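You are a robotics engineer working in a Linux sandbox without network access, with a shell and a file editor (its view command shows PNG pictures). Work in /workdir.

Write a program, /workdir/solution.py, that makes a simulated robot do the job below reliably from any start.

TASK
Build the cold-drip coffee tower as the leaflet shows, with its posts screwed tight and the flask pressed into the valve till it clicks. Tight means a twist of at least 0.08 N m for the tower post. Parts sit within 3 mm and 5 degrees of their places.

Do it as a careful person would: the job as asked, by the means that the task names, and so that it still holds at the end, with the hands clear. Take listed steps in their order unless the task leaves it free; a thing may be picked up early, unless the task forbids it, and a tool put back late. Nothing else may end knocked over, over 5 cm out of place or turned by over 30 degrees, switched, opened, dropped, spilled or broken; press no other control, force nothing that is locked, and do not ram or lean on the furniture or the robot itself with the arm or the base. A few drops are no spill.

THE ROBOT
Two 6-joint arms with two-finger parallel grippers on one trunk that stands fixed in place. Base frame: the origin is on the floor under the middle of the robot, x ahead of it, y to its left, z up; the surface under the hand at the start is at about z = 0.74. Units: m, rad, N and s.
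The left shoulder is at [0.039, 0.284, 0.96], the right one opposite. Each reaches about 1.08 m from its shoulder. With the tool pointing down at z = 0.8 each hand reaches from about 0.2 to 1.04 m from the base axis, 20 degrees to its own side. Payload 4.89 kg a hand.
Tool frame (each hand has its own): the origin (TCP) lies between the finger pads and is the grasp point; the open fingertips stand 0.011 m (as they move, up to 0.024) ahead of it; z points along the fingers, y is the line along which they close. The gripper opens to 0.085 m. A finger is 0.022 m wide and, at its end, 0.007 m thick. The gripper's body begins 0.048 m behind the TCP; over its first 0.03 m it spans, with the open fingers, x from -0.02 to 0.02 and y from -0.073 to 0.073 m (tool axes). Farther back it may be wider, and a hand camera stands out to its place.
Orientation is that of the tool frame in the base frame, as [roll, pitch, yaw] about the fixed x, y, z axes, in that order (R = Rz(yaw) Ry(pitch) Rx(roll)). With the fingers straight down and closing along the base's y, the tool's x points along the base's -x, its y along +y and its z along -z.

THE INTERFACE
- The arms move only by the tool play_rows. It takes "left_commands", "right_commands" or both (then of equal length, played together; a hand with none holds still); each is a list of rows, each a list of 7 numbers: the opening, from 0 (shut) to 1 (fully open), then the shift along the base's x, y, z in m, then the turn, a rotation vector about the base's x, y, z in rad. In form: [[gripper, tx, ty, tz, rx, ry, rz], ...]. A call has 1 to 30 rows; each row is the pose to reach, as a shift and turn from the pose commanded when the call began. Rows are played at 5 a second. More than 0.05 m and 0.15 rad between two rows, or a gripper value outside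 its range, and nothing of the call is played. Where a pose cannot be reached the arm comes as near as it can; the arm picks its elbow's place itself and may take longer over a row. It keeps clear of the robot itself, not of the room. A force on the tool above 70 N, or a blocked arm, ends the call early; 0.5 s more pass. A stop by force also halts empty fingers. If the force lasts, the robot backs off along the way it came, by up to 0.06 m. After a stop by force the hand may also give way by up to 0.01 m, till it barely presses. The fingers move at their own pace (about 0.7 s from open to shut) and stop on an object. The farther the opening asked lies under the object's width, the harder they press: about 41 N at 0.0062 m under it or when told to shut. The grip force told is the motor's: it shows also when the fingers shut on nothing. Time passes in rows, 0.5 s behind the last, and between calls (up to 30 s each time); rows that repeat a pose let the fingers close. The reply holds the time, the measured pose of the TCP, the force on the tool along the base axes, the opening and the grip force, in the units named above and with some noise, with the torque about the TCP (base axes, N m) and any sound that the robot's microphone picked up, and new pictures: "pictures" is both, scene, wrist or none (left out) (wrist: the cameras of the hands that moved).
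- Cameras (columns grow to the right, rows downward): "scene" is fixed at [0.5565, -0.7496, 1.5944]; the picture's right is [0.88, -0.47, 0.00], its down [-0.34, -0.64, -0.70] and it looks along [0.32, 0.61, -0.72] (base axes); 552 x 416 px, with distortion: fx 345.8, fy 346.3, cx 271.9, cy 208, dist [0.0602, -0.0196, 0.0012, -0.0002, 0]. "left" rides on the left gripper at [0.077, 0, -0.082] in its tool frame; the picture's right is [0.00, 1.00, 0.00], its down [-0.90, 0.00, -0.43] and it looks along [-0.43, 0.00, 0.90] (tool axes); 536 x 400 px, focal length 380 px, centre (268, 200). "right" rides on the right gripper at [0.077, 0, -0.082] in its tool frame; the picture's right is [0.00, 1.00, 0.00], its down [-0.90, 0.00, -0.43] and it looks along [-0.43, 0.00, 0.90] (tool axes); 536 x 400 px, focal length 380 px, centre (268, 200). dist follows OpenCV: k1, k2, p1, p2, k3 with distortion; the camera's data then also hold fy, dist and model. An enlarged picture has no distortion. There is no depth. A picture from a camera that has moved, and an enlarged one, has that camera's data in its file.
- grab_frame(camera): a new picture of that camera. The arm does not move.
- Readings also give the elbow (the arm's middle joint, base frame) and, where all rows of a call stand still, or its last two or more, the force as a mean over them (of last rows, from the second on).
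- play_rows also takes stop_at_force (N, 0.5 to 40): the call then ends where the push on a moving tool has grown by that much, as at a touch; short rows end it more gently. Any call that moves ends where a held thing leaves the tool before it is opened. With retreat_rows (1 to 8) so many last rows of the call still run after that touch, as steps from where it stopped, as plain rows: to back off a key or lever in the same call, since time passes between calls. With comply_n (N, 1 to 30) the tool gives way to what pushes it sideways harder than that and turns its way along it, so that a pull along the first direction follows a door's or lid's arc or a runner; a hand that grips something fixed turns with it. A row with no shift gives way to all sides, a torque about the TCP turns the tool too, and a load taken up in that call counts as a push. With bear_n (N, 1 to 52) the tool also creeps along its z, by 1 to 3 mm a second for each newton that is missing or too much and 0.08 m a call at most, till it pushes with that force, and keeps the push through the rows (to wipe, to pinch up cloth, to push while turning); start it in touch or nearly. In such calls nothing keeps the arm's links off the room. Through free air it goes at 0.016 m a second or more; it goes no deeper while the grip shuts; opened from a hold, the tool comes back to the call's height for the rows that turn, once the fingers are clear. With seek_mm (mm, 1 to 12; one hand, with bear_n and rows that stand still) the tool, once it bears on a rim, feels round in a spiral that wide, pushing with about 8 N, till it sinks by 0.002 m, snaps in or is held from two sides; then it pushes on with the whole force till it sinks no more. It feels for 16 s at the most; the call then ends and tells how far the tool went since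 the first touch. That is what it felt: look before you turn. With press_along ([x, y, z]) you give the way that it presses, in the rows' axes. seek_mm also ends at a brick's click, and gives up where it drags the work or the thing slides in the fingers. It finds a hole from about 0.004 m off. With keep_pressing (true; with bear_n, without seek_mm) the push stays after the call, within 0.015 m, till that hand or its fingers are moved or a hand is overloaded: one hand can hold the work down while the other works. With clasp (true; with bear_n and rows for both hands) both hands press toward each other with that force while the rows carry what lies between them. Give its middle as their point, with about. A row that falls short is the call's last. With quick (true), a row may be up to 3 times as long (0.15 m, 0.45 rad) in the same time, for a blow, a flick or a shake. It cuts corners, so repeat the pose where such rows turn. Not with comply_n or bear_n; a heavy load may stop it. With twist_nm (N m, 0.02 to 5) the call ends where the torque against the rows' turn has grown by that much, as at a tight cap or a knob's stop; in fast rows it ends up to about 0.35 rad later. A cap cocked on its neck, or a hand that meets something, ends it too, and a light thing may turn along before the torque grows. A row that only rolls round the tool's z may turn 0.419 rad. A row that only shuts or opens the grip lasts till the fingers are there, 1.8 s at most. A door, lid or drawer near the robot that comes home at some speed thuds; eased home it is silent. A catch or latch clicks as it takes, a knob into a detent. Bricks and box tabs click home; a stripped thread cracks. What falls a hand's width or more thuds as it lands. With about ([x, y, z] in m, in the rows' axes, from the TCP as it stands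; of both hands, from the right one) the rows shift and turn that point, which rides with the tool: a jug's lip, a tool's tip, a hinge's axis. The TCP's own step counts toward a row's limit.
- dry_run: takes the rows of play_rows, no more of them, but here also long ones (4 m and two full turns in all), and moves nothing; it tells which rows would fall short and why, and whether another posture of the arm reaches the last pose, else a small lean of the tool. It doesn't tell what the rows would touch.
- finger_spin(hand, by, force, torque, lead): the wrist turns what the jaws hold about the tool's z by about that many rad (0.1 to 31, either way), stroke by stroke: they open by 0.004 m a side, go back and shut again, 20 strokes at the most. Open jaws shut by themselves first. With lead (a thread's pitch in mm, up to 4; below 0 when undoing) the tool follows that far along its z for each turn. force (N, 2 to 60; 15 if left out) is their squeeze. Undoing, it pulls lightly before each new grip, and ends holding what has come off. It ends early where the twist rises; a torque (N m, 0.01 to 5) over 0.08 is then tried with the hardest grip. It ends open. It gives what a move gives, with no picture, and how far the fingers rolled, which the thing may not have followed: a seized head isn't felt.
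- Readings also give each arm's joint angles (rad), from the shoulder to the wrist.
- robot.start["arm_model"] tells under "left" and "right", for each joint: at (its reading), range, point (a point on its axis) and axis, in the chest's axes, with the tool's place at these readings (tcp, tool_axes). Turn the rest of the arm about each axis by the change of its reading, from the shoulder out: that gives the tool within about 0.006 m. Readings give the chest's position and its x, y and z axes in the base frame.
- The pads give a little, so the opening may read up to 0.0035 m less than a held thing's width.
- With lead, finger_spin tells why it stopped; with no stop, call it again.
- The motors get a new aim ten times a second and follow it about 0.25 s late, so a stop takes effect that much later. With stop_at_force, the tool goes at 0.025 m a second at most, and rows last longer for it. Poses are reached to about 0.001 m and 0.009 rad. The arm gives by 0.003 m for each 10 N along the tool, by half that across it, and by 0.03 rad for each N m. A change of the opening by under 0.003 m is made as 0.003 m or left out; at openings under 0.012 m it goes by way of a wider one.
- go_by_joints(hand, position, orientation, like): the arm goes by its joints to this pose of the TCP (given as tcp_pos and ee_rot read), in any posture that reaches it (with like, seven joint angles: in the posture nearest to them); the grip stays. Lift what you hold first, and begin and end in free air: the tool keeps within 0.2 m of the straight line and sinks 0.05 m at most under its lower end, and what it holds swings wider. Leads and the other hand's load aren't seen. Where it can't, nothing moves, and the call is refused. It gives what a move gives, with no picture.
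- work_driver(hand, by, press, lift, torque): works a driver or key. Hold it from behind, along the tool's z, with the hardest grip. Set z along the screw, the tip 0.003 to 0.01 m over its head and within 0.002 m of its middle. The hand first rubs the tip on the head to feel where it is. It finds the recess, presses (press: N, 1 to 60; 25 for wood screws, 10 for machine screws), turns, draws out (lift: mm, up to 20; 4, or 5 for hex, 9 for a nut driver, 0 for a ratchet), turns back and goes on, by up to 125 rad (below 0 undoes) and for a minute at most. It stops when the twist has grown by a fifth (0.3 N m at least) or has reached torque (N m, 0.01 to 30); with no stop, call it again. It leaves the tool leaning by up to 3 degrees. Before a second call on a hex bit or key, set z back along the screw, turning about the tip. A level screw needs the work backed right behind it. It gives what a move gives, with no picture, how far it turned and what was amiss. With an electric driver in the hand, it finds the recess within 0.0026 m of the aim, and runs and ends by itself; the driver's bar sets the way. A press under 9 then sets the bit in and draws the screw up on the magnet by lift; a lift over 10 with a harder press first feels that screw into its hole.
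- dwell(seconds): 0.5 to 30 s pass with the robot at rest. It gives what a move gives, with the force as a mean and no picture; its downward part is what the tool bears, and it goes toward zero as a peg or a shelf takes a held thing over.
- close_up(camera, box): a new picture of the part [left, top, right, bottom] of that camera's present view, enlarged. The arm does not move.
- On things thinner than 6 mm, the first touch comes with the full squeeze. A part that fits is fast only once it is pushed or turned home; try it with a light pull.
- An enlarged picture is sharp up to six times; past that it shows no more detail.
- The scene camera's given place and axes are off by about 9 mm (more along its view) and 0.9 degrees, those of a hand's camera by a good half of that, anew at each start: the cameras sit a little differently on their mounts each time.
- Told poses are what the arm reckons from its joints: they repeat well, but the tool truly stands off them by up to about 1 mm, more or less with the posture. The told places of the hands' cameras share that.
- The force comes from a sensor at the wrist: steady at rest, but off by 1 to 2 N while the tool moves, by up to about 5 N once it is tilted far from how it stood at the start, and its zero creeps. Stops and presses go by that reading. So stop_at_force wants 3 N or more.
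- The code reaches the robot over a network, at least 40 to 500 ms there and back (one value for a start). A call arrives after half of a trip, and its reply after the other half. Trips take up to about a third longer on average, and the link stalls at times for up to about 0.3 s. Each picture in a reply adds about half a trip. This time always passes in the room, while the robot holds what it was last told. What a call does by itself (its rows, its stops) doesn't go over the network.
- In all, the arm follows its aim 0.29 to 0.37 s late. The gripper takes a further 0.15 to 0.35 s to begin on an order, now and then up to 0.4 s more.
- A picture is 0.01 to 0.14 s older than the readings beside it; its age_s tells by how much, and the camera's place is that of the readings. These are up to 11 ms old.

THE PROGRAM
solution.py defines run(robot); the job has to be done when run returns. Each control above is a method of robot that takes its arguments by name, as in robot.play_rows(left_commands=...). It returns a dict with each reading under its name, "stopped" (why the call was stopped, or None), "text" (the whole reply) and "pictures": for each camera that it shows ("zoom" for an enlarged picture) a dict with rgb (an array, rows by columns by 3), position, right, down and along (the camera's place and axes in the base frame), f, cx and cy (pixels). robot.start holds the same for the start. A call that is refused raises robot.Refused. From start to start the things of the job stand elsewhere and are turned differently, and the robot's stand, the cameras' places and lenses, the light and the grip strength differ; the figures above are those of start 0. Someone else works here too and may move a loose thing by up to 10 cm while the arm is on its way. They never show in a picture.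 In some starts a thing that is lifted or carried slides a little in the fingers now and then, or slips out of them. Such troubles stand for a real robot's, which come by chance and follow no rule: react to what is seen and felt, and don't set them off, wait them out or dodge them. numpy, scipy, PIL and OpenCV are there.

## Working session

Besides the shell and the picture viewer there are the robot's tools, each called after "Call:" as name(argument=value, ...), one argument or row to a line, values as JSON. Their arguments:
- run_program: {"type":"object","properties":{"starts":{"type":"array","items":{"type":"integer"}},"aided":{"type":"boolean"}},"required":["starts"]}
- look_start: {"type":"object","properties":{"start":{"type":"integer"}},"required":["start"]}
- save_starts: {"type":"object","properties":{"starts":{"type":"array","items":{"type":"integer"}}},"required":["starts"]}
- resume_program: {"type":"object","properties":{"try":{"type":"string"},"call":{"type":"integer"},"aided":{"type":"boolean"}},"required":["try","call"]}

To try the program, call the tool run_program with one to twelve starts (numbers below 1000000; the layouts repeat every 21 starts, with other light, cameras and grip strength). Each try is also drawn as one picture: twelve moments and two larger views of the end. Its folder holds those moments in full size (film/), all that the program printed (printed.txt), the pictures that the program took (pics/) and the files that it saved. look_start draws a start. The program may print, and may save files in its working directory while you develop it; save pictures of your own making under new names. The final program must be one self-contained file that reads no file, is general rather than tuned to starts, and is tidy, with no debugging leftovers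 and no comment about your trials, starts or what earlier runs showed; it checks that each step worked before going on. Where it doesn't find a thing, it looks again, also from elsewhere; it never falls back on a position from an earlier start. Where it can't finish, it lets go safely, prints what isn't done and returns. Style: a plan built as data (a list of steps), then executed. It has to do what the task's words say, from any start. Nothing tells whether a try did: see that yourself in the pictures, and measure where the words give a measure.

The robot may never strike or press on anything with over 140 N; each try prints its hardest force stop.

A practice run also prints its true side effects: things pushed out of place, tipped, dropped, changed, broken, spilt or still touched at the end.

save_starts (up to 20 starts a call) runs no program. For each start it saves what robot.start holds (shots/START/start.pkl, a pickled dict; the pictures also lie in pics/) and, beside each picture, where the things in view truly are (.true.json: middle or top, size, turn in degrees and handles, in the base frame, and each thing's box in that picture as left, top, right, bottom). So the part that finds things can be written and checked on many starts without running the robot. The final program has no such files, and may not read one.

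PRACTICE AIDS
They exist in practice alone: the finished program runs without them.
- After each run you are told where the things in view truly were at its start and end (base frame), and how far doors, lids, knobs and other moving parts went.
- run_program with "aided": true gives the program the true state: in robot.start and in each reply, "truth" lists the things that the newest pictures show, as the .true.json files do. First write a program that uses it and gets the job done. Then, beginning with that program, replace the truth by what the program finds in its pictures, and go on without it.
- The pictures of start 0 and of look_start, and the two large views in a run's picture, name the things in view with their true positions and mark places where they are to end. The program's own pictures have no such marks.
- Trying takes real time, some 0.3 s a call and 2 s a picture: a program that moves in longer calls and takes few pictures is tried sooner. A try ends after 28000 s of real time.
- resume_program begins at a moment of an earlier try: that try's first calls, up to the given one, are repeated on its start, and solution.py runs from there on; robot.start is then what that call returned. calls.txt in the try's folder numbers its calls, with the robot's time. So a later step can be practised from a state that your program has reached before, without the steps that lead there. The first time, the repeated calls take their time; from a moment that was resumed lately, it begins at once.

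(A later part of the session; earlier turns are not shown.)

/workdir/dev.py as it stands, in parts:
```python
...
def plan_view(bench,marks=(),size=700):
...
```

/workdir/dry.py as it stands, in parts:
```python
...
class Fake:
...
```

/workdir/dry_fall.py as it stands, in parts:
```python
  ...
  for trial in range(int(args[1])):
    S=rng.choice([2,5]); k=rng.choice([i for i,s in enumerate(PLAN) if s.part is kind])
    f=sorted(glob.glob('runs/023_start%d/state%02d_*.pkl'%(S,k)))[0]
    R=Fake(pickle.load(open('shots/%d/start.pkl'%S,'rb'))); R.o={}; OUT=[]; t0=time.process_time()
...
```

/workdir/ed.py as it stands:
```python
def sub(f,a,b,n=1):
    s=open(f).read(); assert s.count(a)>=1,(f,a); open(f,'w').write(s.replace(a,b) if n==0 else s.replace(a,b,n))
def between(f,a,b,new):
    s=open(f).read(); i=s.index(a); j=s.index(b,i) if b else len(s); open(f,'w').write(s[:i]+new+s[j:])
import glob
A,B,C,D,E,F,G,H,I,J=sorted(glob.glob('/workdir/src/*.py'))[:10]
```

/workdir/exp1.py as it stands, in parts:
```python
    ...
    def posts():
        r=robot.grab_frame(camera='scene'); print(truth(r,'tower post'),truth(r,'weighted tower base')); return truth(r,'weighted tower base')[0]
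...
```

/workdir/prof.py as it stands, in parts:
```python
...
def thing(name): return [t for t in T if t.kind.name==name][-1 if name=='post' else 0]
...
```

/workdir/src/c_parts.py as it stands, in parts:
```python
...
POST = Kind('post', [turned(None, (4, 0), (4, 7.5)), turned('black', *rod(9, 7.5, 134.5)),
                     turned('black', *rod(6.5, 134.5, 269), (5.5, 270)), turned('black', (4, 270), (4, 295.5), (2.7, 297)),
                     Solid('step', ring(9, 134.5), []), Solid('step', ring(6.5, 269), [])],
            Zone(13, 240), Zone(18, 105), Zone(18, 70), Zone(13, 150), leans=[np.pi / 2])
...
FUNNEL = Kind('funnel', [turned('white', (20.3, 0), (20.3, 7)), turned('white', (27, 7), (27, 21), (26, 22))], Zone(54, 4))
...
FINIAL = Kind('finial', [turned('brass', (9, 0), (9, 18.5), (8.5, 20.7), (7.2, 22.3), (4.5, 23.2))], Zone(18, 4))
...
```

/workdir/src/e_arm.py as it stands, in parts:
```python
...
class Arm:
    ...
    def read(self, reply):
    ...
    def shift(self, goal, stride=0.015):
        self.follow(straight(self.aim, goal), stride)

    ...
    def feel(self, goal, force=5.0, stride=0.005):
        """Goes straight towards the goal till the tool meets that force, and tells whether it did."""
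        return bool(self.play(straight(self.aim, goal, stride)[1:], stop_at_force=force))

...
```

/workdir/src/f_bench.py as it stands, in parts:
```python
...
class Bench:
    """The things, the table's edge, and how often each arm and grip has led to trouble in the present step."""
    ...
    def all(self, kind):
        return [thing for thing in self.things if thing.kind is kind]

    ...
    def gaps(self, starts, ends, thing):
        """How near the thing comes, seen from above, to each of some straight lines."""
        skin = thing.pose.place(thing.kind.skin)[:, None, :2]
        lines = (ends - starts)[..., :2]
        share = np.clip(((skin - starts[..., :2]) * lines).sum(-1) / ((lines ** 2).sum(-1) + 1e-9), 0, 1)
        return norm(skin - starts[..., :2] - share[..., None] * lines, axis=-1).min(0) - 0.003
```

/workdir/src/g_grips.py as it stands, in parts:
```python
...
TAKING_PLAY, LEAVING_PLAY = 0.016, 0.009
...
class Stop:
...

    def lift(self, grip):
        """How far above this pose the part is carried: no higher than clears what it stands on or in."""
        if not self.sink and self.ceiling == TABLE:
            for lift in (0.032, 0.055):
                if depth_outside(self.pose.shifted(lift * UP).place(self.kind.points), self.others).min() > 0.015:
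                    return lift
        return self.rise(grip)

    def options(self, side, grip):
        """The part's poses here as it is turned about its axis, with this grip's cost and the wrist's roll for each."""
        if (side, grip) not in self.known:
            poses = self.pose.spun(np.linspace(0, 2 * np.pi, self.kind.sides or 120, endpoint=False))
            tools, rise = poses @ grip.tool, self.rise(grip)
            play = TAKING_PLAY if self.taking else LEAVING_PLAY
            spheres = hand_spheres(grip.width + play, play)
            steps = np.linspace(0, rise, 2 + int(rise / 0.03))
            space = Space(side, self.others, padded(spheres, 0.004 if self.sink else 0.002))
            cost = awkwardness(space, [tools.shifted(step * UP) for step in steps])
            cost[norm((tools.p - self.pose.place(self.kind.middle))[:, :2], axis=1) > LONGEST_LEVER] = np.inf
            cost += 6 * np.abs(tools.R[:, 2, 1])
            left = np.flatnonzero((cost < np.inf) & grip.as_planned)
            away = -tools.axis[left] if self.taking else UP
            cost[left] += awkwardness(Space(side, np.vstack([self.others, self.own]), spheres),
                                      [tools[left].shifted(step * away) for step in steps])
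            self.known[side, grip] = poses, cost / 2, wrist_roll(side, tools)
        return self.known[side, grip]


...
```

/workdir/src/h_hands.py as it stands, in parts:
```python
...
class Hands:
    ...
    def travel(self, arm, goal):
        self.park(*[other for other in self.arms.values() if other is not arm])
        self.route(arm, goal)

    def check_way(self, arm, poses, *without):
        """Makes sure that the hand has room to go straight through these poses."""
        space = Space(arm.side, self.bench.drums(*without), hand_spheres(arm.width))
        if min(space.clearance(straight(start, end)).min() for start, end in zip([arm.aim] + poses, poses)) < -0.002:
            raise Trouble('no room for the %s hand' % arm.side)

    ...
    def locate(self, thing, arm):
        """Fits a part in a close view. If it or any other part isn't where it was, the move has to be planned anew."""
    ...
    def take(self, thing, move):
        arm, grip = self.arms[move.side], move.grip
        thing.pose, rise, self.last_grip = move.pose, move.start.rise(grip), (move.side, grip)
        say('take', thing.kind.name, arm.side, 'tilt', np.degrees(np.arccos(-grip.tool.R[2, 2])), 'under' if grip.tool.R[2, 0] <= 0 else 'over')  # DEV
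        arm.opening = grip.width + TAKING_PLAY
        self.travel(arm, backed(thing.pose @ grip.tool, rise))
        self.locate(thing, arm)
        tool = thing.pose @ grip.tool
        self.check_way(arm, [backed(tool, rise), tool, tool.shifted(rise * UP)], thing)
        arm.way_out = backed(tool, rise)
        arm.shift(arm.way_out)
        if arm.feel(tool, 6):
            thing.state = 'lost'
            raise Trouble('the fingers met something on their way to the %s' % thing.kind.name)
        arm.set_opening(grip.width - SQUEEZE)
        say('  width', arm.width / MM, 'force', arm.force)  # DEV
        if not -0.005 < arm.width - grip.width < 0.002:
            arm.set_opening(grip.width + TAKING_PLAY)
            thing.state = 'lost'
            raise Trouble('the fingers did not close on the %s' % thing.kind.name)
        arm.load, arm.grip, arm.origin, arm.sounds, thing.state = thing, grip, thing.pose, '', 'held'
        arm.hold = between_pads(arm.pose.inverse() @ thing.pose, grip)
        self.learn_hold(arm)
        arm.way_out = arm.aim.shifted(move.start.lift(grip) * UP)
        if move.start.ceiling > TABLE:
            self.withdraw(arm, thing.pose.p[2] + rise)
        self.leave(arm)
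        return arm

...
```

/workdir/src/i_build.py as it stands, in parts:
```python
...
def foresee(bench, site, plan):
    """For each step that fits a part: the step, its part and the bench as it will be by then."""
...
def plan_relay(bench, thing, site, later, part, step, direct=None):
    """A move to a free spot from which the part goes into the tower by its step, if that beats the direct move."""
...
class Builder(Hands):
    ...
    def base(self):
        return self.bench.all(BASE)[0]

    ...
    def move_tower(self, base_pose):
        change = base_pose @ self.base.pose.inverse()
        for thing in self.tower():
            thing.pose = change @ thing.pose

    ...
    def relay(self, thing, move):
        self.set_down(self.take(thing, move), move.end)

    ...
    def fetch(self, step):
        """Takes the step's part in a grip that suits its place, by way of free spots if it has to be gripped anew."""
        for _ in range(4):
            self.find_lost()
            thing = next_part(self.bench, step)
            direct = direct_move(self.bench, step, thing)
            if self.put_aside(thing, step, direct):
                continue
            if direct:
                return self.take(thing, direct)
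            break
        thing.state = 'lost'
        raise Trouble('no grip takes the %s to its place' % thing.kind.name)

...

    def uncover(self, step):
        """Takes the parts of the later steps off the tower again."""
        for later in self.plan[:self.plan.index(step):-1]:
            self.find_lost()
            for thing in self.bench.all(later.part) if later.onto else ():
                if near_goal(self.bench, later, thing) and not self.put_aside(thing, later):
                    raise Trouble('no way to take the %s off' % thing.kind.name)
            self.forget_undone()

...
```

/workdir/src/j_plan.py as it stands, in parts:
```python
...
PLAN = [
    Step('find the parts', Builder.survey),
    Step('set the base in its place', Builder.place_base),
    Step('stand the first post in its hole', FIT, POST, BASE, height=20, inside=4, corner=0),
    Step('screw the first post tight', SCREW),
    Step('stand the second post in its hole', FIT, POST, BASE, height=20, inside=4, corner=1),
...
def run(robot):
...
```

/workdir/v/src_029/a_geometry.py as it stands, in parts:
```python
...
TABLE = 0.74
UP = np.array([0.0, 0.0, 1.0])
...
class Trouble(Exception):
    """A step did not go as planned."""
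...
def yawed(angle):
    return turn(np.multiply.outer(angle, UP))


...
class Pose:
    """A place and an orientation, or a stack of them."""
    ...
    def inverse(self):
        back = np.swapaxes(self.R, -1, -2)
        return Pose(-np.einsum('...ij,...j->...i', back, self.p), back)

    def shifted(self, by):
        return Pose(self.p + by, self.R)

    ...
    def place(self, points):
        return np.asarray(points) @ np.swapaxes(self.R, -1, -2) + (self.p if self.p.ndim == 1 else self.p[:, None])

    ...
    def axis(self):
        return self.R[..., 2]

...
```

```bash
cd /workdir; export OMP_NUM_THREADS=1; sed -i "s/if s.part is kind\])/if s.part is kind and s.onto])/; s/%(S,k)))\[0\]/%(S,k-sum(s.action is Builder.inspect for s in PLAN[:k]))))[0]/" dry_fall.py; tail -n 4 v/d1.txt; tail -n 4 v/d2.txt; (timeout 560 python3 dry_fall.py post,cup,flask,carafe 6 > v/f1.txt 2>&1 &); timeout 560 python3 dry_fall.py finial,valve,lid,funnel,spreader 5 > v/f2.txt 2>&1; cat v/f1.txt v/f2.txt
```

```text
== 8
   spr r0u, fin l0u, pos l12o, pos l12o, pos l12o, car r0u, fun r0u, lar l25u, cup r0u, spr r0u, sma l0u, fin r25o, fin r12o, fin l0u, val r12o, fla l25o, lid r25o | sim 796 cpu 48 slack 0.23
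== 9
   fun r0u, fin l0u, lid r0u, pos l25o, pos l25o, pos l25o, car r0u, fun r0u, lar l25u, cup r0u, spr r12o, sma l0u, fin l12o, fin r12o, fin l12o, val r12o, fla l65u, lid r25o | sim 823 cpu 82 slack 0.16
== 11
   fin r0u, pos l25o, pos l25o, pos l25o, car r0u, fun r0u, lar l25u, cup r0u, spr r0u, sma l0u, fin r0u, fin r0u, fin r25o, val r12o, fla r25o, lid r25o | sim 732 cpu 46 slack 0.15
== 10
   fin r0u, pos l25o, pos l12o, pos l25o, car r0u, fun r0u, lar l25u, cup r0u, spr r0u, sma l0u, fin r12o, fin r0u, fin r12o, val l12o, fla r25o, lid r25o | sim 741 cpu 38 slack 0.26
post stances [90]
  S5 k4 [0.89 0.08] tilt 89 gap 33 l55o  OK cpu 17
  S2 k6 [ 0.97 -0.06] tilt 89 gap 70   [no grip takes the post to its place] [no grip takes the post to its place] [no grip takes the post to its place] cpu 12
  S2 k2 [ 0.95 -0.17] tilt 89 gap 21   [no grip takes the post to its place] [no grip takes the post to its place] [no grip takes the post to its place] cpu 13
  S2 k2 [ 0.98 -0.06] tilt 89 gap 100 r55o  OK cpu 13
/workdir/src/e_arm.py:29: UserWarning: Gimbal lock detected. Setting third angle to zero since it is not possible to uniquely determine all angles.
  self.read(getattr(self.robot, control)(**arguments))
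  S5 k4 [ 0.79 -0.01] tilt 89 gap 4 l90u  OK cpu 17
  S2 k6 [0.98 0.02] tilt 89 gap 33   [no grip takes the post to its place] [no grip takes the post to its place] [no grip takes the post to its place] cpu 14
cup stances [180, 0, 66, 90]
  S2 k11 [0.8  0.28] tilt 66 gap 25 l55u,l0u  OK cpu 4
  S2 k11 [0.88 0.4 ] tilt 90 gap 76 l45o,l0u  OK cpu 3
  S2 k11 [0.97 0.42] tilt 90 gap 93 l45o,l0u  OK cpu 3
  S2 k11 [0.99 0.42] tilt 90 gap 75 l55o,l0u  OK cpu 3
  S5 k11 [0.92 0.39] tilt 179 gap 7   [no grip takes the cup to its place] [no grip takes the cup to its place] [no grip takes the cup to its place] cpu 4
  S2 k11 [0.77 0.39] tilt 66 gap 18 l25o  OK cpu 1
flask stances [65, 83, 101]
  S5 k20 [ 0.84 -0.33] tilt 101 gap 33 r55o  OK cpu 1
  S5 k20 [0.9  0.06] tilt 65 gap 73 l45o  OK cpu 1
  S2 k20 [ 0.93 -0.3 ] tilt 65 gap 73 r55o  OK cpu 1
  S2 k20 [0.99 0.1 ] tilt 65 gap 41 r45o  OK cpu 9
  S2 k20 [ 0.95 -0.17] tilt 65 gap 68 r25o  OK cpu 1
  S2 k20 [0.83 0.09] tilt 101 gap 9   [no grip takes the flask to its place] [no grip takes the flask to its place] [no grip takes the flask to its place] cpu 122
carafe stances [102, 180, 0, 90]
  S2 k8 [0.84 0.42] tilt 179 gap 95   [no grip takes the carafe to its place] [no grip takes the carafe to its place] [no grip takes the carafe to its place] cpu 4
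  S2 k8 [0.83 0.33] tilt 179 gap 54   [no grip takes the carafe to its place] [no grip takes the carafe to its place] [no grip takes the carafe to its place] cpu 4
  S5 k8 [ 0.96 -0.32] tilt 179 gap 48   [no grip takes the carafe to its place] [no grip takes the carafe to its place] [no grip takes the carafe to its place] cpu 4
  S5 k8 [ 0.93 -0.34] tilt 179 gap 24   [no grip takes the carafe to its place] [no grip takes the carafe to its place] [no grip takes the carafe to its place] cpu 4
  S2 k8 [ 0.85 -0.13] tilt 101 gap 54 l55o,r0u  OK cpu 8
  S5 k8 [0.95 0.06] tilt 179 gap 94   [no grip takes the carafe to its place] [no grip takes the carafe to its place] [no grip takes the carafe to its place] cpu 4
/workdir/src/e_arm.py:29: UserWarning: Gimbal lock detected. Setting third angle to zero since it is not possible to uniquely determine all angles.
  self.read(getattr(self.robot, control)(**arguments))
finial stances [0, 90]
  S5 k16 [0.92 0.38] tilt 90 gap 23 l90u  OK cpu 9
  S5 k17 [0.81 0.4 ] tilt 90 gap 14 l55o  OK cpu 9
  S5 k15 [ 0.94 -0.32] tilt 90 gap 51 r90u  OK cpu 8
  S5 k15 [0.94 0.08] tilt 90 gap 100   [no grip takes the finial to its place] [no grip takes the finial to its place] [no grip takes the finial to its place] cpu 60
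  S2 k16 [ 0.59 -0.25] tilt 90 gap 100 r90u  OK cpu 15
valve stances [180, 0, 73, 90]
  S5 k18 [ 0.84 -0.04] tilt 72 gap 12 r65o,r12o  OK cpu 5
  S5 k18 [0.87 0.17] tilt 90 gap 15 l55o  OK cpu 1
  S5 k18 [0.64 0.23] tilt 72 gap 80 l25u  OK cpu 1
  S2 k18 [0.78 0.36] tilt 179 gap 100 l115u,l12o  OK cpu 6
  S5 k18 [0.74 0.36] tilt 72 gap 44 l35o  OK cpu 1
lid stances [180, 0]
  S2 k21 [ 0.84 -0.28] tilt 179 gap 96   [no grip takes the lid to its place] [no grip takes the lid to its place] [no grip takes the lid to its place] cpu 126
  S2 k21 [0.68 0.35] tilt 179 gap 100   [no grip takes the lid to its place] [no grip takes the lid to its place] [no grip takes the lid to its place] cpu 109
  S5 k21 [ 0.72 -0.23] tilt 179 gap 42   [no grip takes the lid to its place] [no grip takes the lid to its place] [no grip takes the lid to its place] cpu 129
```

```bash
cd /workdir; export OMP_NUM_THREADS=1; cat > v/dry_un.py <<'EOF'
import sys
args=sys.argv[1:]; sys.argv=sys.argv[:1]
exec(open('dry.py').read().split('for S in map')[0])
def search(s,t,v): t.state='loose'; return True
Bench.search=search; Bench.review=lambda *a:None; verify=lambda *a:None
_i=Builder.inspect
def forced(self,step):
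    _i(self,step)
    if step not in SEEN: SEEN.add(step); self.bench.all(FUNNEL)[0].state='askew'; OUT.append('||'); raise Trouble('forced')
for s in PLAN:
    if s.action is _i: s.action=forced
for S in map(int,args):
    SEEN=set(); R=Fake(pickle.load(open('shots/%d/start.pkl'%S,'rb'))); R.o={}; OUT=[]; t0=time.process_time(); print('==',S,flush=True)
    run(R); print('  ',', '.join(OUT),'| sim %.0f cpu %.0f slack %.2f'%(R.t,time.process_time()-t0,R.least),flush=True)
EOF
(python3 v/dry_un.py 11 14 > v/u1.txt 2>&1 &); python3 v/dry_un.py 0 5; sleep 10; cat v/u1.txt
```

```text
== 0
check the funnel under the cup: forced
put the funnel on the carafe: no room for the left hand
put the funnel on the carafe: no room for the left hand
put the funnel on the carafe: no room for the right hand
put the funnel on the carafe: no room for the right hand
put the funnel on the carafe: no room for the left hand
put the funnel on the carafe: no room for the right hand
not done: put the funnel on the carafe; put the cup in the large holder; lay the spreader in the cup; check the funnel under the cup; put the small holder on the posts; cap the first post; cap the second post; cap the third post; put the valve in the small holder; check the funnel once more; press the flask into the valve till it clicks; put the lid on the flask; move the hands clear
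   car r0u, pos l12o, pos l12o, pos l12o, car r0u, fun r0u, lar l25u, cup r0u, spr r0u, ||, spr l0u, cup l0u, lar l25u, lar l25u, lar r25u, lar r25u, lar l25u, lar r25u | sim 574 cpu 51 slack 0.14
== 5
check the funnel under the cup: forced
put the funnel on the carafe: no room for the right hand
put the funnel on the carafe: no room for the right hand
put the funnel on the carafe: no room for the right hand
put the funnel on the carafe: no room for the left hand
put the funnel on the carafe: no room for the left hand
put the funnel on the carafe: no room for the left hand
not done: put the funnel on the carafe; put the cup in the large holder; lay the spreader in the cup; check the funnel under the cup; put the small holder on the posts; cap the first post; cap the second post; cap the third post; put the valve in the small holder; check the funnel once more; press the flask into the valve till it clicks; put the lid on the flask; move the hands clear
   fin r0u, fin l0u, pos l25o, pos l12o, pos l0u, car r0u, fun r0u, lar l25u, cup r0u, spr r0u, ||, spr l0u, cup l0u, lar r25u, lar r25u, lar r25u, lar l25u, lar l25u, lar l25u | sim 600 cpu 56 slack 0.32
== 11
check the funnel under the cup: forced
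put the funnel on the carafe: no room for the right hand
put the funnel on the carafe: no room for the left hand
put the funnel on the carafe: no room for the right hand
put the funnel on the carafe: no room for the left hand
put the funnel on the carafe: no room for the right hand
put the funnel on the carafe: no room for the left hand
not done: put the funnel on the carafe; put the cup in the large holder; lay the spreader in the cup; check the funnel under the cup; put the small holder on the posts; cap the first post; cap the second post; cap the third post; put the valve in the small holder; check the funnel once more; press the flask into the valve till it clicks; put the lid on the flask; move the hands clear
   fin r0u, pos l25o, pos l25o, pos l25o, car r0u, fun r0u, lar l25u, cup r0u, spr r0u, ||, spr l0u, cup l0u, lar r25u, lar l25u, lar r25u, lar l25u, lar r25u, lar l25u | sim 619 cpu 59 slack 0.15
== 14
```

```bash
cd /workdir; export OMP_NUM_THREADS=1; cat > v/e5.py <<'EOF'
exec(open('ed.py').read())
sub(G,"""    def lift(self, grip):""","""    def away(self, tools):
        \"\"\"The side on which the empty hand comes or goes: from behind to take a part, but from above among the posts.\"\"\"
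        return -tools.axis if self.taking and self.ceiling == TABLE else UP

    def lift(self, grip):""")
sub(G,"""            away = -tools.axis[left] if self.taking else UP
""","")
sub(G,"[tools[left].shifted(step * away) for step in steps]","[tools[left].shifted(step * self.away(tools[left])) for step in steps]")
between(H,"        arm.opening = grip.width + TAKING_PLAY\n","        if arm.feel(tool, 6)","""        arm.opening, away = grip.width + TAKING_PLAY, rise * move.start.away(thing.pose @ grip.tool)
        self.travel(arm, (thing.pose @ grip.tool).shifted(away))
        self.locate(thing, arm)
        tool = thing.pose @ grip.tool
        self.check_way(arm, [tool.shifted(away), tool, tool.shifted(rise * UP)], thing)
        arm.way_out = tool.shifted(away)
        arm.shift(arm.way_out)
""")
EOF
python3 v/e5.py; pkill -f dry_un; (python3 v/dry_un.py 11 > v/u1.txt 2>&1 &); python3 v/dry_un.py 0; sleep 10; cat v/u1.txt
```

```text
== 0
check the funnel under the cup: forced
check the funnel once more: forced
   car r0u, pos l12o, pos l12o, pos l12o, car r0u, fun r0u, lar l25u, cup r0u, spr r0u, ||, spr l0u, cup l0u, lar l25u, fun l0u, lar l25u, cup l0u, spr l0u, sma l0u, fin r25o, fin r12o, fin l12o, val r12o, ||, val r25o, fin r0u, fin l0u, fin l12u, sma l0u, spr l0u, cup l0u, lar r25u, fun l0u, lar r25u, cup l0u, spr l0u, sma l0u, fin r25o, fin l0u, fin l0u, val r12o, fla r25o, lid r25o | sim 1806 cpu 89 slack 0.11
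== 11
check the funnel under the cup: forced
check the funnel once more: forced
cap the first post: no room for the right hand
cap the first post: no grip takes the finial to its place
cap the first post: no grip takes the finial to its place
cap the first post: no grip takes the finial to its place
cap the first post: no grip takes the finial to its place
cap the first post: no grip takes the finial to its place
not done: cap the first post; cap the second post; cap the third post; put the valve in the small holder; check the funnel once more; press the flask into the valve till it clicks; put the lid on the flask; move the hands clear
   fin r0u, pos l25o, pos l25o, pos l25o, car r0u, fun r0u, lar l25u, cup r0u, spr r0u, ||, spr l0u, cup l0u, lar r25u, fun l0u, lar r25u, cup l0u, spr l0u, sma l0u, fin r0u, fin r0u, fin r25o, val r12o, ||, val r12u, fin l0u, fin r0u, fin l0u, sma l0u, spr r0u, cup r0u, lar l25u, fun l0u, lar l25u, cup r0u, spr r0u, sma l0u, fin r0u | sim 1740 cpu 81 slack 0.14
```

```bash
cd /workdir; export OMP_NUM_THREADS=1; cat > v/dbg.py <<'EOF'
src=open('v/dry_un.py').read().replace("for S in map(int,args):","""_r=Builder.recover
def rec(self):
    import traceback; print(traceback.format_exc()[-700:]); _r(self); print([(t.kind.name,t.middle,t.state) for t in self.bench.things if t.kind in (FINIAL,POST)])
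    if len(SEEN)>1 and 'no ' in traceback.format_exc()[-60:]: cv2.imwrite('v/a.png',plan_view(self.bench,size=1100)[...,::-1]); sys.exit()
Builder.recover=rec
for S in map(int,args):""")
exec(src)
EOF
rm -f v/a.png; python3 v/dbg.py 11 | tail -22
```

```text
    builder.done[step] = step.action(builder, step)
                         ~~~~~~~~~~~^^^^^^^^^^^^^^^
  File "<string>", line 9, in forced
Trouble: forced

[('finial', array([0.586, 0.059, 1.053]), 'built'), ('finial', array([0.7  , 0.117, 1.053]), 'built'), ('finial', array([ 0.694, -0.011,  1.053]), 'built'), ('post', array([0.7  , 0.117, 0.905]), 'built'), ('post', array([ 0.694, -0.011,  0.905]), 'built'), ('post', array([0.586, 0.059, 0.905]), 'built')]
cap the first post: no room for the right hand
^^^^^^^^^^^^^
  File "/workdir/src/i_build.py", line 282, in fit_part
    self.seat(arm, step, self.carry(arm, tower_stop(self.bench, step, thing))[1])
    ~~~~~~~~~^^^^^^^^^^^^^^^^^^^^^^^^^^^^^^^^^^^^^^^^^^^^^^^^^^^^^^^^^^^^^^^^^^^^
  File "/workdir/src/i_build.py", line 347, in seat
    place, view = self.aim_at(arm, step, view), None
                  ~~~~~~~~~~~^^^^^^^^^^^^^^^^^
  File "/workdir/src/i_build.py", line 338, in aim_at
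    self.check_way(arm, [above, arm.holding_at(place)])
    ~~~~~~~~~~~~~~^^^^^^^^^^^^^^^^^^^^^^^^^^^^^^^^^^^^^
  File "/workdir/src/h_hands.py", line 69, in check_way
    raise Trouble('no room for the %s hand' % arm.side)
Trouble: no room for the right hand

[('finial', array([0.655, 0.235, 0.752]), 'loose'), ('finial', array([0.76 , 0.205, 0.752]), 'loose'), ('finial', array([ 0.67 , -0.125,  0.752]), 'loose'), ('post', array([0.702, 0.12 , 0.913]), 'built'), ('post', array([ 0.695, -0.014,  0.913]), 'built'), ('post', array([0.583, 0.059, 0.913]), 'built')]
```

```bash
cd /workdir; export OMP_NUM_THREADS=1; cat > v/e6.py <<'EOF'
exec(open('ed.py').read())
sub(I,"change = base_pose @ self.base.pose.inverse()","change = Pose(base_pose.p, yawed(base_pose.yaw - self.base.pose.yaw)) @ Pose(-self.base.pose.p)")
sub(I,"""                return self.take(thing, direct)
            break
""","""                return self.take(thing, direct)
            if not self.make_room(thing):
                break
""")
sub(I,"""    def uncover(self""",'''    def make_room(self, thing):
        """Puts aside a loose part that stands close to this one, and tells whether there was one."""
        site, ends = self.base.pose.p, thing.pose.place([0 * UP, thing.kind.height * UP])
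        for step, other, later, part in foresee(self.bench, site, [step for step in self.plan if step not in self.done]):
            if other is not thing and other.kind is not POST and self.bench.gaps(ends[0], ends[1:], other)[0] < 0.08:
                move = plan_relay(self.bench, other, site, later, part, step)
                if move:
                    self.relay(other, move)
                    return True
        return False

    def uncover(self''')
EOF
python3 v/e6.py; (python3 v/dry_un.py 11 > v/u1.txt 2>&1 &); timeout 170 python3 dry_fall.py flask,valve 8 3; sleep 20; cat v/u1.txt
```

```text
flask stances [65, 83, 101]
  S5 k20 [0.68 0.29] tilt 65 gap 74 l25u  OK cpu 1
  S2 k20 [0.76 0.12] tilt 101 gap 15 l55o  OK cpu 1
  S5 k20 [0.7  0.17] tilt 101 gap 4 l55o  OK cpu 1
== 11Traceback (most recent call last):
  File "/workdir/dry_fall.py", line 25, in <module>
    try: PLAN[k].action(b,PLAN[k]); res+=' OK'; break
         ~~~~~~~~~~~~~~^^^^^^^^^^^
  File "/workdir/src/i_build.py", line 280, in fit_part
    arm = self.fetch(step)
  File "/workdir/src/i_build.py", line 301, in fetch
    if not self.make_room(thing):
           ~~~~~~~~~~~~~~^^^^^^^
  File "/workdir/src/i_build.py", line 316, in make_room
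    for step, other, later, part in foresee(self.bench, site, [step for step in self.plan if step not in self.done]):
                                    ~~~~~~~^^^^^^^^^^^^^^^^^^^^^^^^^^^^^^^^^^^^^^^^^^^^^^^^^^^^^^^^^^^^^^^^^^^^^^^^^
  File "/workdir/src/i_build.py", line 65, in foresee
    part = next_part(later, step)
  File "/workdir/src/i_build.py", line 53, in next_part
    return min((thing for thing in bench.all(step.part) if thing.state != 'built'),
               key=lambda thing: (thing.pose.tilt < 0.2, thing.pose.p[1] + thing.pose.p[0] / 2))
ValueError: min() iterable argument is empty
```

```bash
cd /workdir; ls; ls v | head -80; cat v/u1.txt | tail -20; cat v/tweak31.py; wc -l src/*
```

```text
__pycache__
base_lib.py
build.sh
col.py
dev.py
dry.py
dry_fall.py
ds.py
ed.py
exp1.py
exp2.py
exp3.py
exp4.py
find_test.py
fixL0.npy
hold_test.py
k.py
kin.py
leaf_test.py
lib.py
mk.sh
mont.py
pics
plan_test.py
prof.py
runs
shots
solution.py
src
start0
stats.py
survey_test.py
t.py
tools_list.py
v
vis0.py
a.png
b.png
c.py
d1.txt
d19.py
d2.txt
dbg.py
dry
dry.out
dry_a.txt
dry_b.txt
dry_un.py
e.py
e1.py
e2.py
e3.py
e4.py
e5.py
e6.py
f1.txt
f2.txt
fail.pkl
fall_car_0.png
fall_car_1.png
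fall_car_2.png
fall_car_3.png
fall_car_4.png
fall_car_5.png
fall_cup_4.png
fall_fin_3.png
fall_fin_4.png
fall_fla_4.png
fall_fla_5.png
fall_fun_2.png
fall_fun_3.png
fall_fun_4.png
fall_lid_0.png
fall_lid_1.png
fall_lid_2.png
fall_lid_3.png
fall_lid_4.png
fall_pos_1.png
fall_pos_2.png
fall_pos_5.png
fall_spr_2.png
fall_spr_4.png
fall_val_1.png
fall_val_3.png
ft.py
fun.py
h1.txt
h2.txt
hold.txt
l1.png
l2.png
l3.png
leaf.png
leafs.png
lk.py
m1.png
m2.png
m_0.png
m_1.png
m_11.png
m_14.png
m_17.png
m_2.png
m_3.png
m_5.png
m_8.png
necks.pkl
o1
o1.txt
o2
o2.txt
p.py
p1.txt
p2.txt
prof.out
r.py
== 11
_inspect, _lower, _restore = Builder.inspect, Builder.lower, restore
def forced(self, step):
    _inspect(self, step)
    if STATE.pop('force', 0):
        self.bench.all(FUNNEL)[0].state = 'askew'
        raise Trouble('forced')
for s in PLAN:
    if s.action is _inspect: s.action = forced
def lower(self, arm, place, step):
    ok = _lower(self, arm, place, step)
    if ok and step.part is CUP and STATE.pop('tap', 0):
        for _ in range(24):
            arm.feel(arm.aim.shifted(-0.005 * UP), 4, 0.002); arm.nudge(-0.001 * UP)
    return ok
Builder.lower = lower
def restore(b):
    _restore(b)
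    base = [t['centre'] for t in b.arms['left'].reply.get('truth') or [] if 'base' in t['name']]
    near = lambda x, y: bool(base) and norm(np.array(base[0][:2]) - [x, y]) < 0.004
    STATE['tap'] = near(0.758, 0.097) or near(0.786, 0.068) or near(0.847, 0.012)
    STATE['force'] = near(0.868, 0.009)
    say('tweak', STATE['tap'], STATE['force'])
    STATE['drops'] = ([POST, LID] if near(0.93, 0.122) else [FLASK, FINIAL] if near(0.77, -0.109) else [CUP, VALVE] if near(0.723, -0.133) else [])
    say('drops', [k.name for k in STATE['drops']])
_follow, _aim = Arm.follow, Builder.aim_at
def follow(arm, path, strides):
    import sys
    f = sys._getframe(1)
    if arm.load and arm.load.kind in STATE.get('drops', ()) and f.f_code.co_name == 'route' and path.p[-1, 2] > 1.0:
        STATE['drops'].remove(arm.load.kind); n = max(3, len(path.p) // 4)
        _follow(arm, path[:n], strides[:n - 1]); say('INDUCED DROP', arm.load.kind.name, arm.load.middle)
        thing, arm.load, keep = arm.load, None, arm.opening
        arm.set_opening(arm.width + 0.012); arm.shift(arm.aim.shifted(0.03 * UP)); arm.set_opening(keep); arm.load = thing
        raise Slipped('induced')
    return _follow(arm, path, strides)
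Arm.follow = follow
def aim_at(self, arm, step, view=None):
    place = _aim(self, arm, step, view)
    if step.part is POST:
        [a for a in self.arms.values() if a is not arm][0].look(); say('  side view')
    return place
Builder.aim_at = aim_at
   110 src/a_geometry.py
   230 src/b_robot_shape.py
   174 src/c_parts.py
   412 src/d_vision.py
   108 src/e_arm.py
   146 src/f_bench.py
   175 src/g_grips.py
   273 src/h_hands.py
   518 src/i_build.py
    52 src/j_plan.py
  2198 total
```

```bash
cd /workdir; export OMP_NUM_THREADS=1; ps aux | grep -c "python3"; nproc; cat v/u1.txt; cat dry.py | head -120; cat v/dry_un.py; cat mk.sh
```

```text
3
1
== 11
"""Offline walk through the whole plan with a kinematic stand-in for the robot and blank pictures."""
exec(open('plan_test.py').read().split('def desc')[0])
import os,traceback
class Fake:
    class Refused(Exception): pass
    def __init__(s,start):
        s.pose={k:Pose(np.array(start[k+'_tcp_pos']),Rotation.from_euler('xyz',start[k+'_ee_rot']).as_matrix()) for k in SIDES}; s.w={k:.085 for k in SIDES}; s.t=0; s.start=s.reply(); s.least=1
    def reply(s,**more):
        r=dict(stopped=None,text='',time_s=s.t,pictures={k:dict(rgb=np.full((400,536,3),130,np.uint8),f=380,cx=268,cy=200) for k in SIDES})
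        for k in SIDES: r.update({k+'_tcp_pos':s.pose[k].p,k+'_ee_rot':Rotation.from_matrix(s.pose[k].R).as_euler('xyz'),k+'_ft_force':np.zeros(3),k+'_ft_torque':np.zeros(3),k+'_gripper_width':s.w[k]})
        r.update(more); return r
    def play_rows(s,**k):
        side='left' if 'left_commands' in k else 'right'; rows=np.array(k[side+'_commands']); assert 1<=len(rows)<=30
        P=Pose(s.pose[side].p+rows[:,1:4],turn(rows[:,4:])@s.pose[side].R); allp=np.vstack([s.pose[side].p,P.p]); allR=np.concatenate([s.pose[side].R[None],P.R])
        assert norm(np.diff(allp,axis=0),axis=1).max()<0.05 and norm(turn_of(allR[1:]@np.swapaxes(allR[:-1],1,2)),axis=1).max()<0.15
        s.least=min(s.least,joint_slack(posture(side,P)[0]).min())
        s.pose[side]=P[-1]; o=rows[-1,0]*.085; s.t+=len(rows)*.2+1
        if abs(o-s.o.get(side,-1))>1e-9: s.w[side]=o+SQUEEZE if s.closing else o
        s.o[side]=o; return s.reply(heard='click')
    o={}; closing=False
    def finger_spin(s,**k): return s.reply(stopped='torque asked',**{'fingers rolled':18.4})
Body.merit=property(lambda s:0.8); Body.found=property(lambda s:True); View.lacks=lambda s,t:False
def fit(bodies,*a,**k): bodies[0].marks=50; return bodies[0]
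def show(*a): pass
def remember(a): pass
def trace(*a): pass
def note(*a): pass
def checkpoint(*a): pass
Bench.search=lambda s,t,v:True
so=Arm.set_opening
def set_opening(a,o): R.closing=sys._getframe(1).f_code.co_name=='take' and o<a.opening; so(a,o); R.closing=False
Arm.set_opening=set_opening
fe=Arm.feel
def feel(a,goal,force=5,stride=.005): fe(a,goal.shifted(UP*{.002:.008,.0015:.008}.get(stride,0)),force,stride); return stride in(.002,.0015)
Arm.feel=feel
class Imprint:
    agreement=1
    def __init__(s,*a): pass
    def follow(s,v): return Pose(np.zeros(3))
def lower(s,arm,place,slack): arm.shift(arm.holding_at(place)); return True
Builder.press=lambda s,a:setattr(s,'clicked',True)
Builder.lower=lower; Builder.gauge=lambda *a:None
tk=Hands.take
def take(s,t,m): OUT.append('%s %s%d%s'%(t.kind.name[:3],m.side[0],np.degrees(np.arccos(-m.grip.tool.R[2,2])).round(),'u' if m.grip.tool.R[2,0]<=0 else 'o')); return tk(s,t,m)
Hands.take=take
def survey(s,step):
    for arm in s.arms.values(): arm.shift(Pose(np.r_[arm.pose.p[:2],max(SAFE_HEIGHT,arm.pose.p[2])],arm.pose.R),0.04); arm.table_tint=np.zeros(2)
    s.bench=bench_of(S)
    for t in s.bench.things:
        if t.kind is FLASK: t.pose=t.settled(stances(FLASK))[0]
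    s.park(*s.arms.values())
PLAN[0].action=survey
def restore(b): pass
for S in map(int,sys.argv[1:]):
    R=Fake(pickle.load(open('shots/%d/start.pkl'%S,'rb'))); R.o={}; OUT=[]; t0=time.process_time(); print('==',S,flush=True)
    try: run(R)
    except Exception: traceback.print_exc()
    print('  ',', '.join(OUT),'| sim %.0f cpu %.0f slack %.2f'%(R.t,time.process_time()-t0,R.least),flush=True)
import sys
args=sys.argv[1:]; sys.argv=sys.argv[:1]
exec(open('dry.py').read().split('for S in map')[0])
def search(s,t,v): t.state='loose'; return True
Bench.search=search; Bench.review=lambda *a:None; verify=lambda *a:None
_i=Builder.inspect
def forced(self,step):
    _i(self,step)
    if step not in SEEN: SEEN.add(step); self.bench.all(FUNNEL)[0].state='askew'; OUT.append('||'); raise Trouble('forced')
for s in PLAN:
    if s.action is _i: s.action=forced
for S in map(int,args):
    SEEN=set(); R=Fake(pickle.load(open('shots/%d/start.pkl'%S,'rb'))); R.o={}; OUT=[]; t0=time.process_time(); print('==',S,flush=True)
    run(R); print('  ',', '.join(OUT),'| sim %.0f cpu %.0f slack %.2f'%(R.t,time.process_time()-t0,R.least),flush=True)
#!/bin/bash
# ./mk.sh [state.pkl] : dev build (with optional resume state).  ./mk.sh final : tidy build
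cd /workdir
if [ "$1" = final ]; then ./build.sh src/*.py; sed -i '/# DEV$/d' solution.py; python3 -m py_compile solution.py; exit; fi
: > v/resume.py
[ -n "$1" ] && python3 -c "import base64,sys;print('RESUME=%r'%base64.b64encode(open('$1','rb').read()).decode())" > v/resume.py
[ -f tweak.py ] && cat tweak.py >> v/resume.py
./build.sh src/*.py dev.py v/resume.py
```

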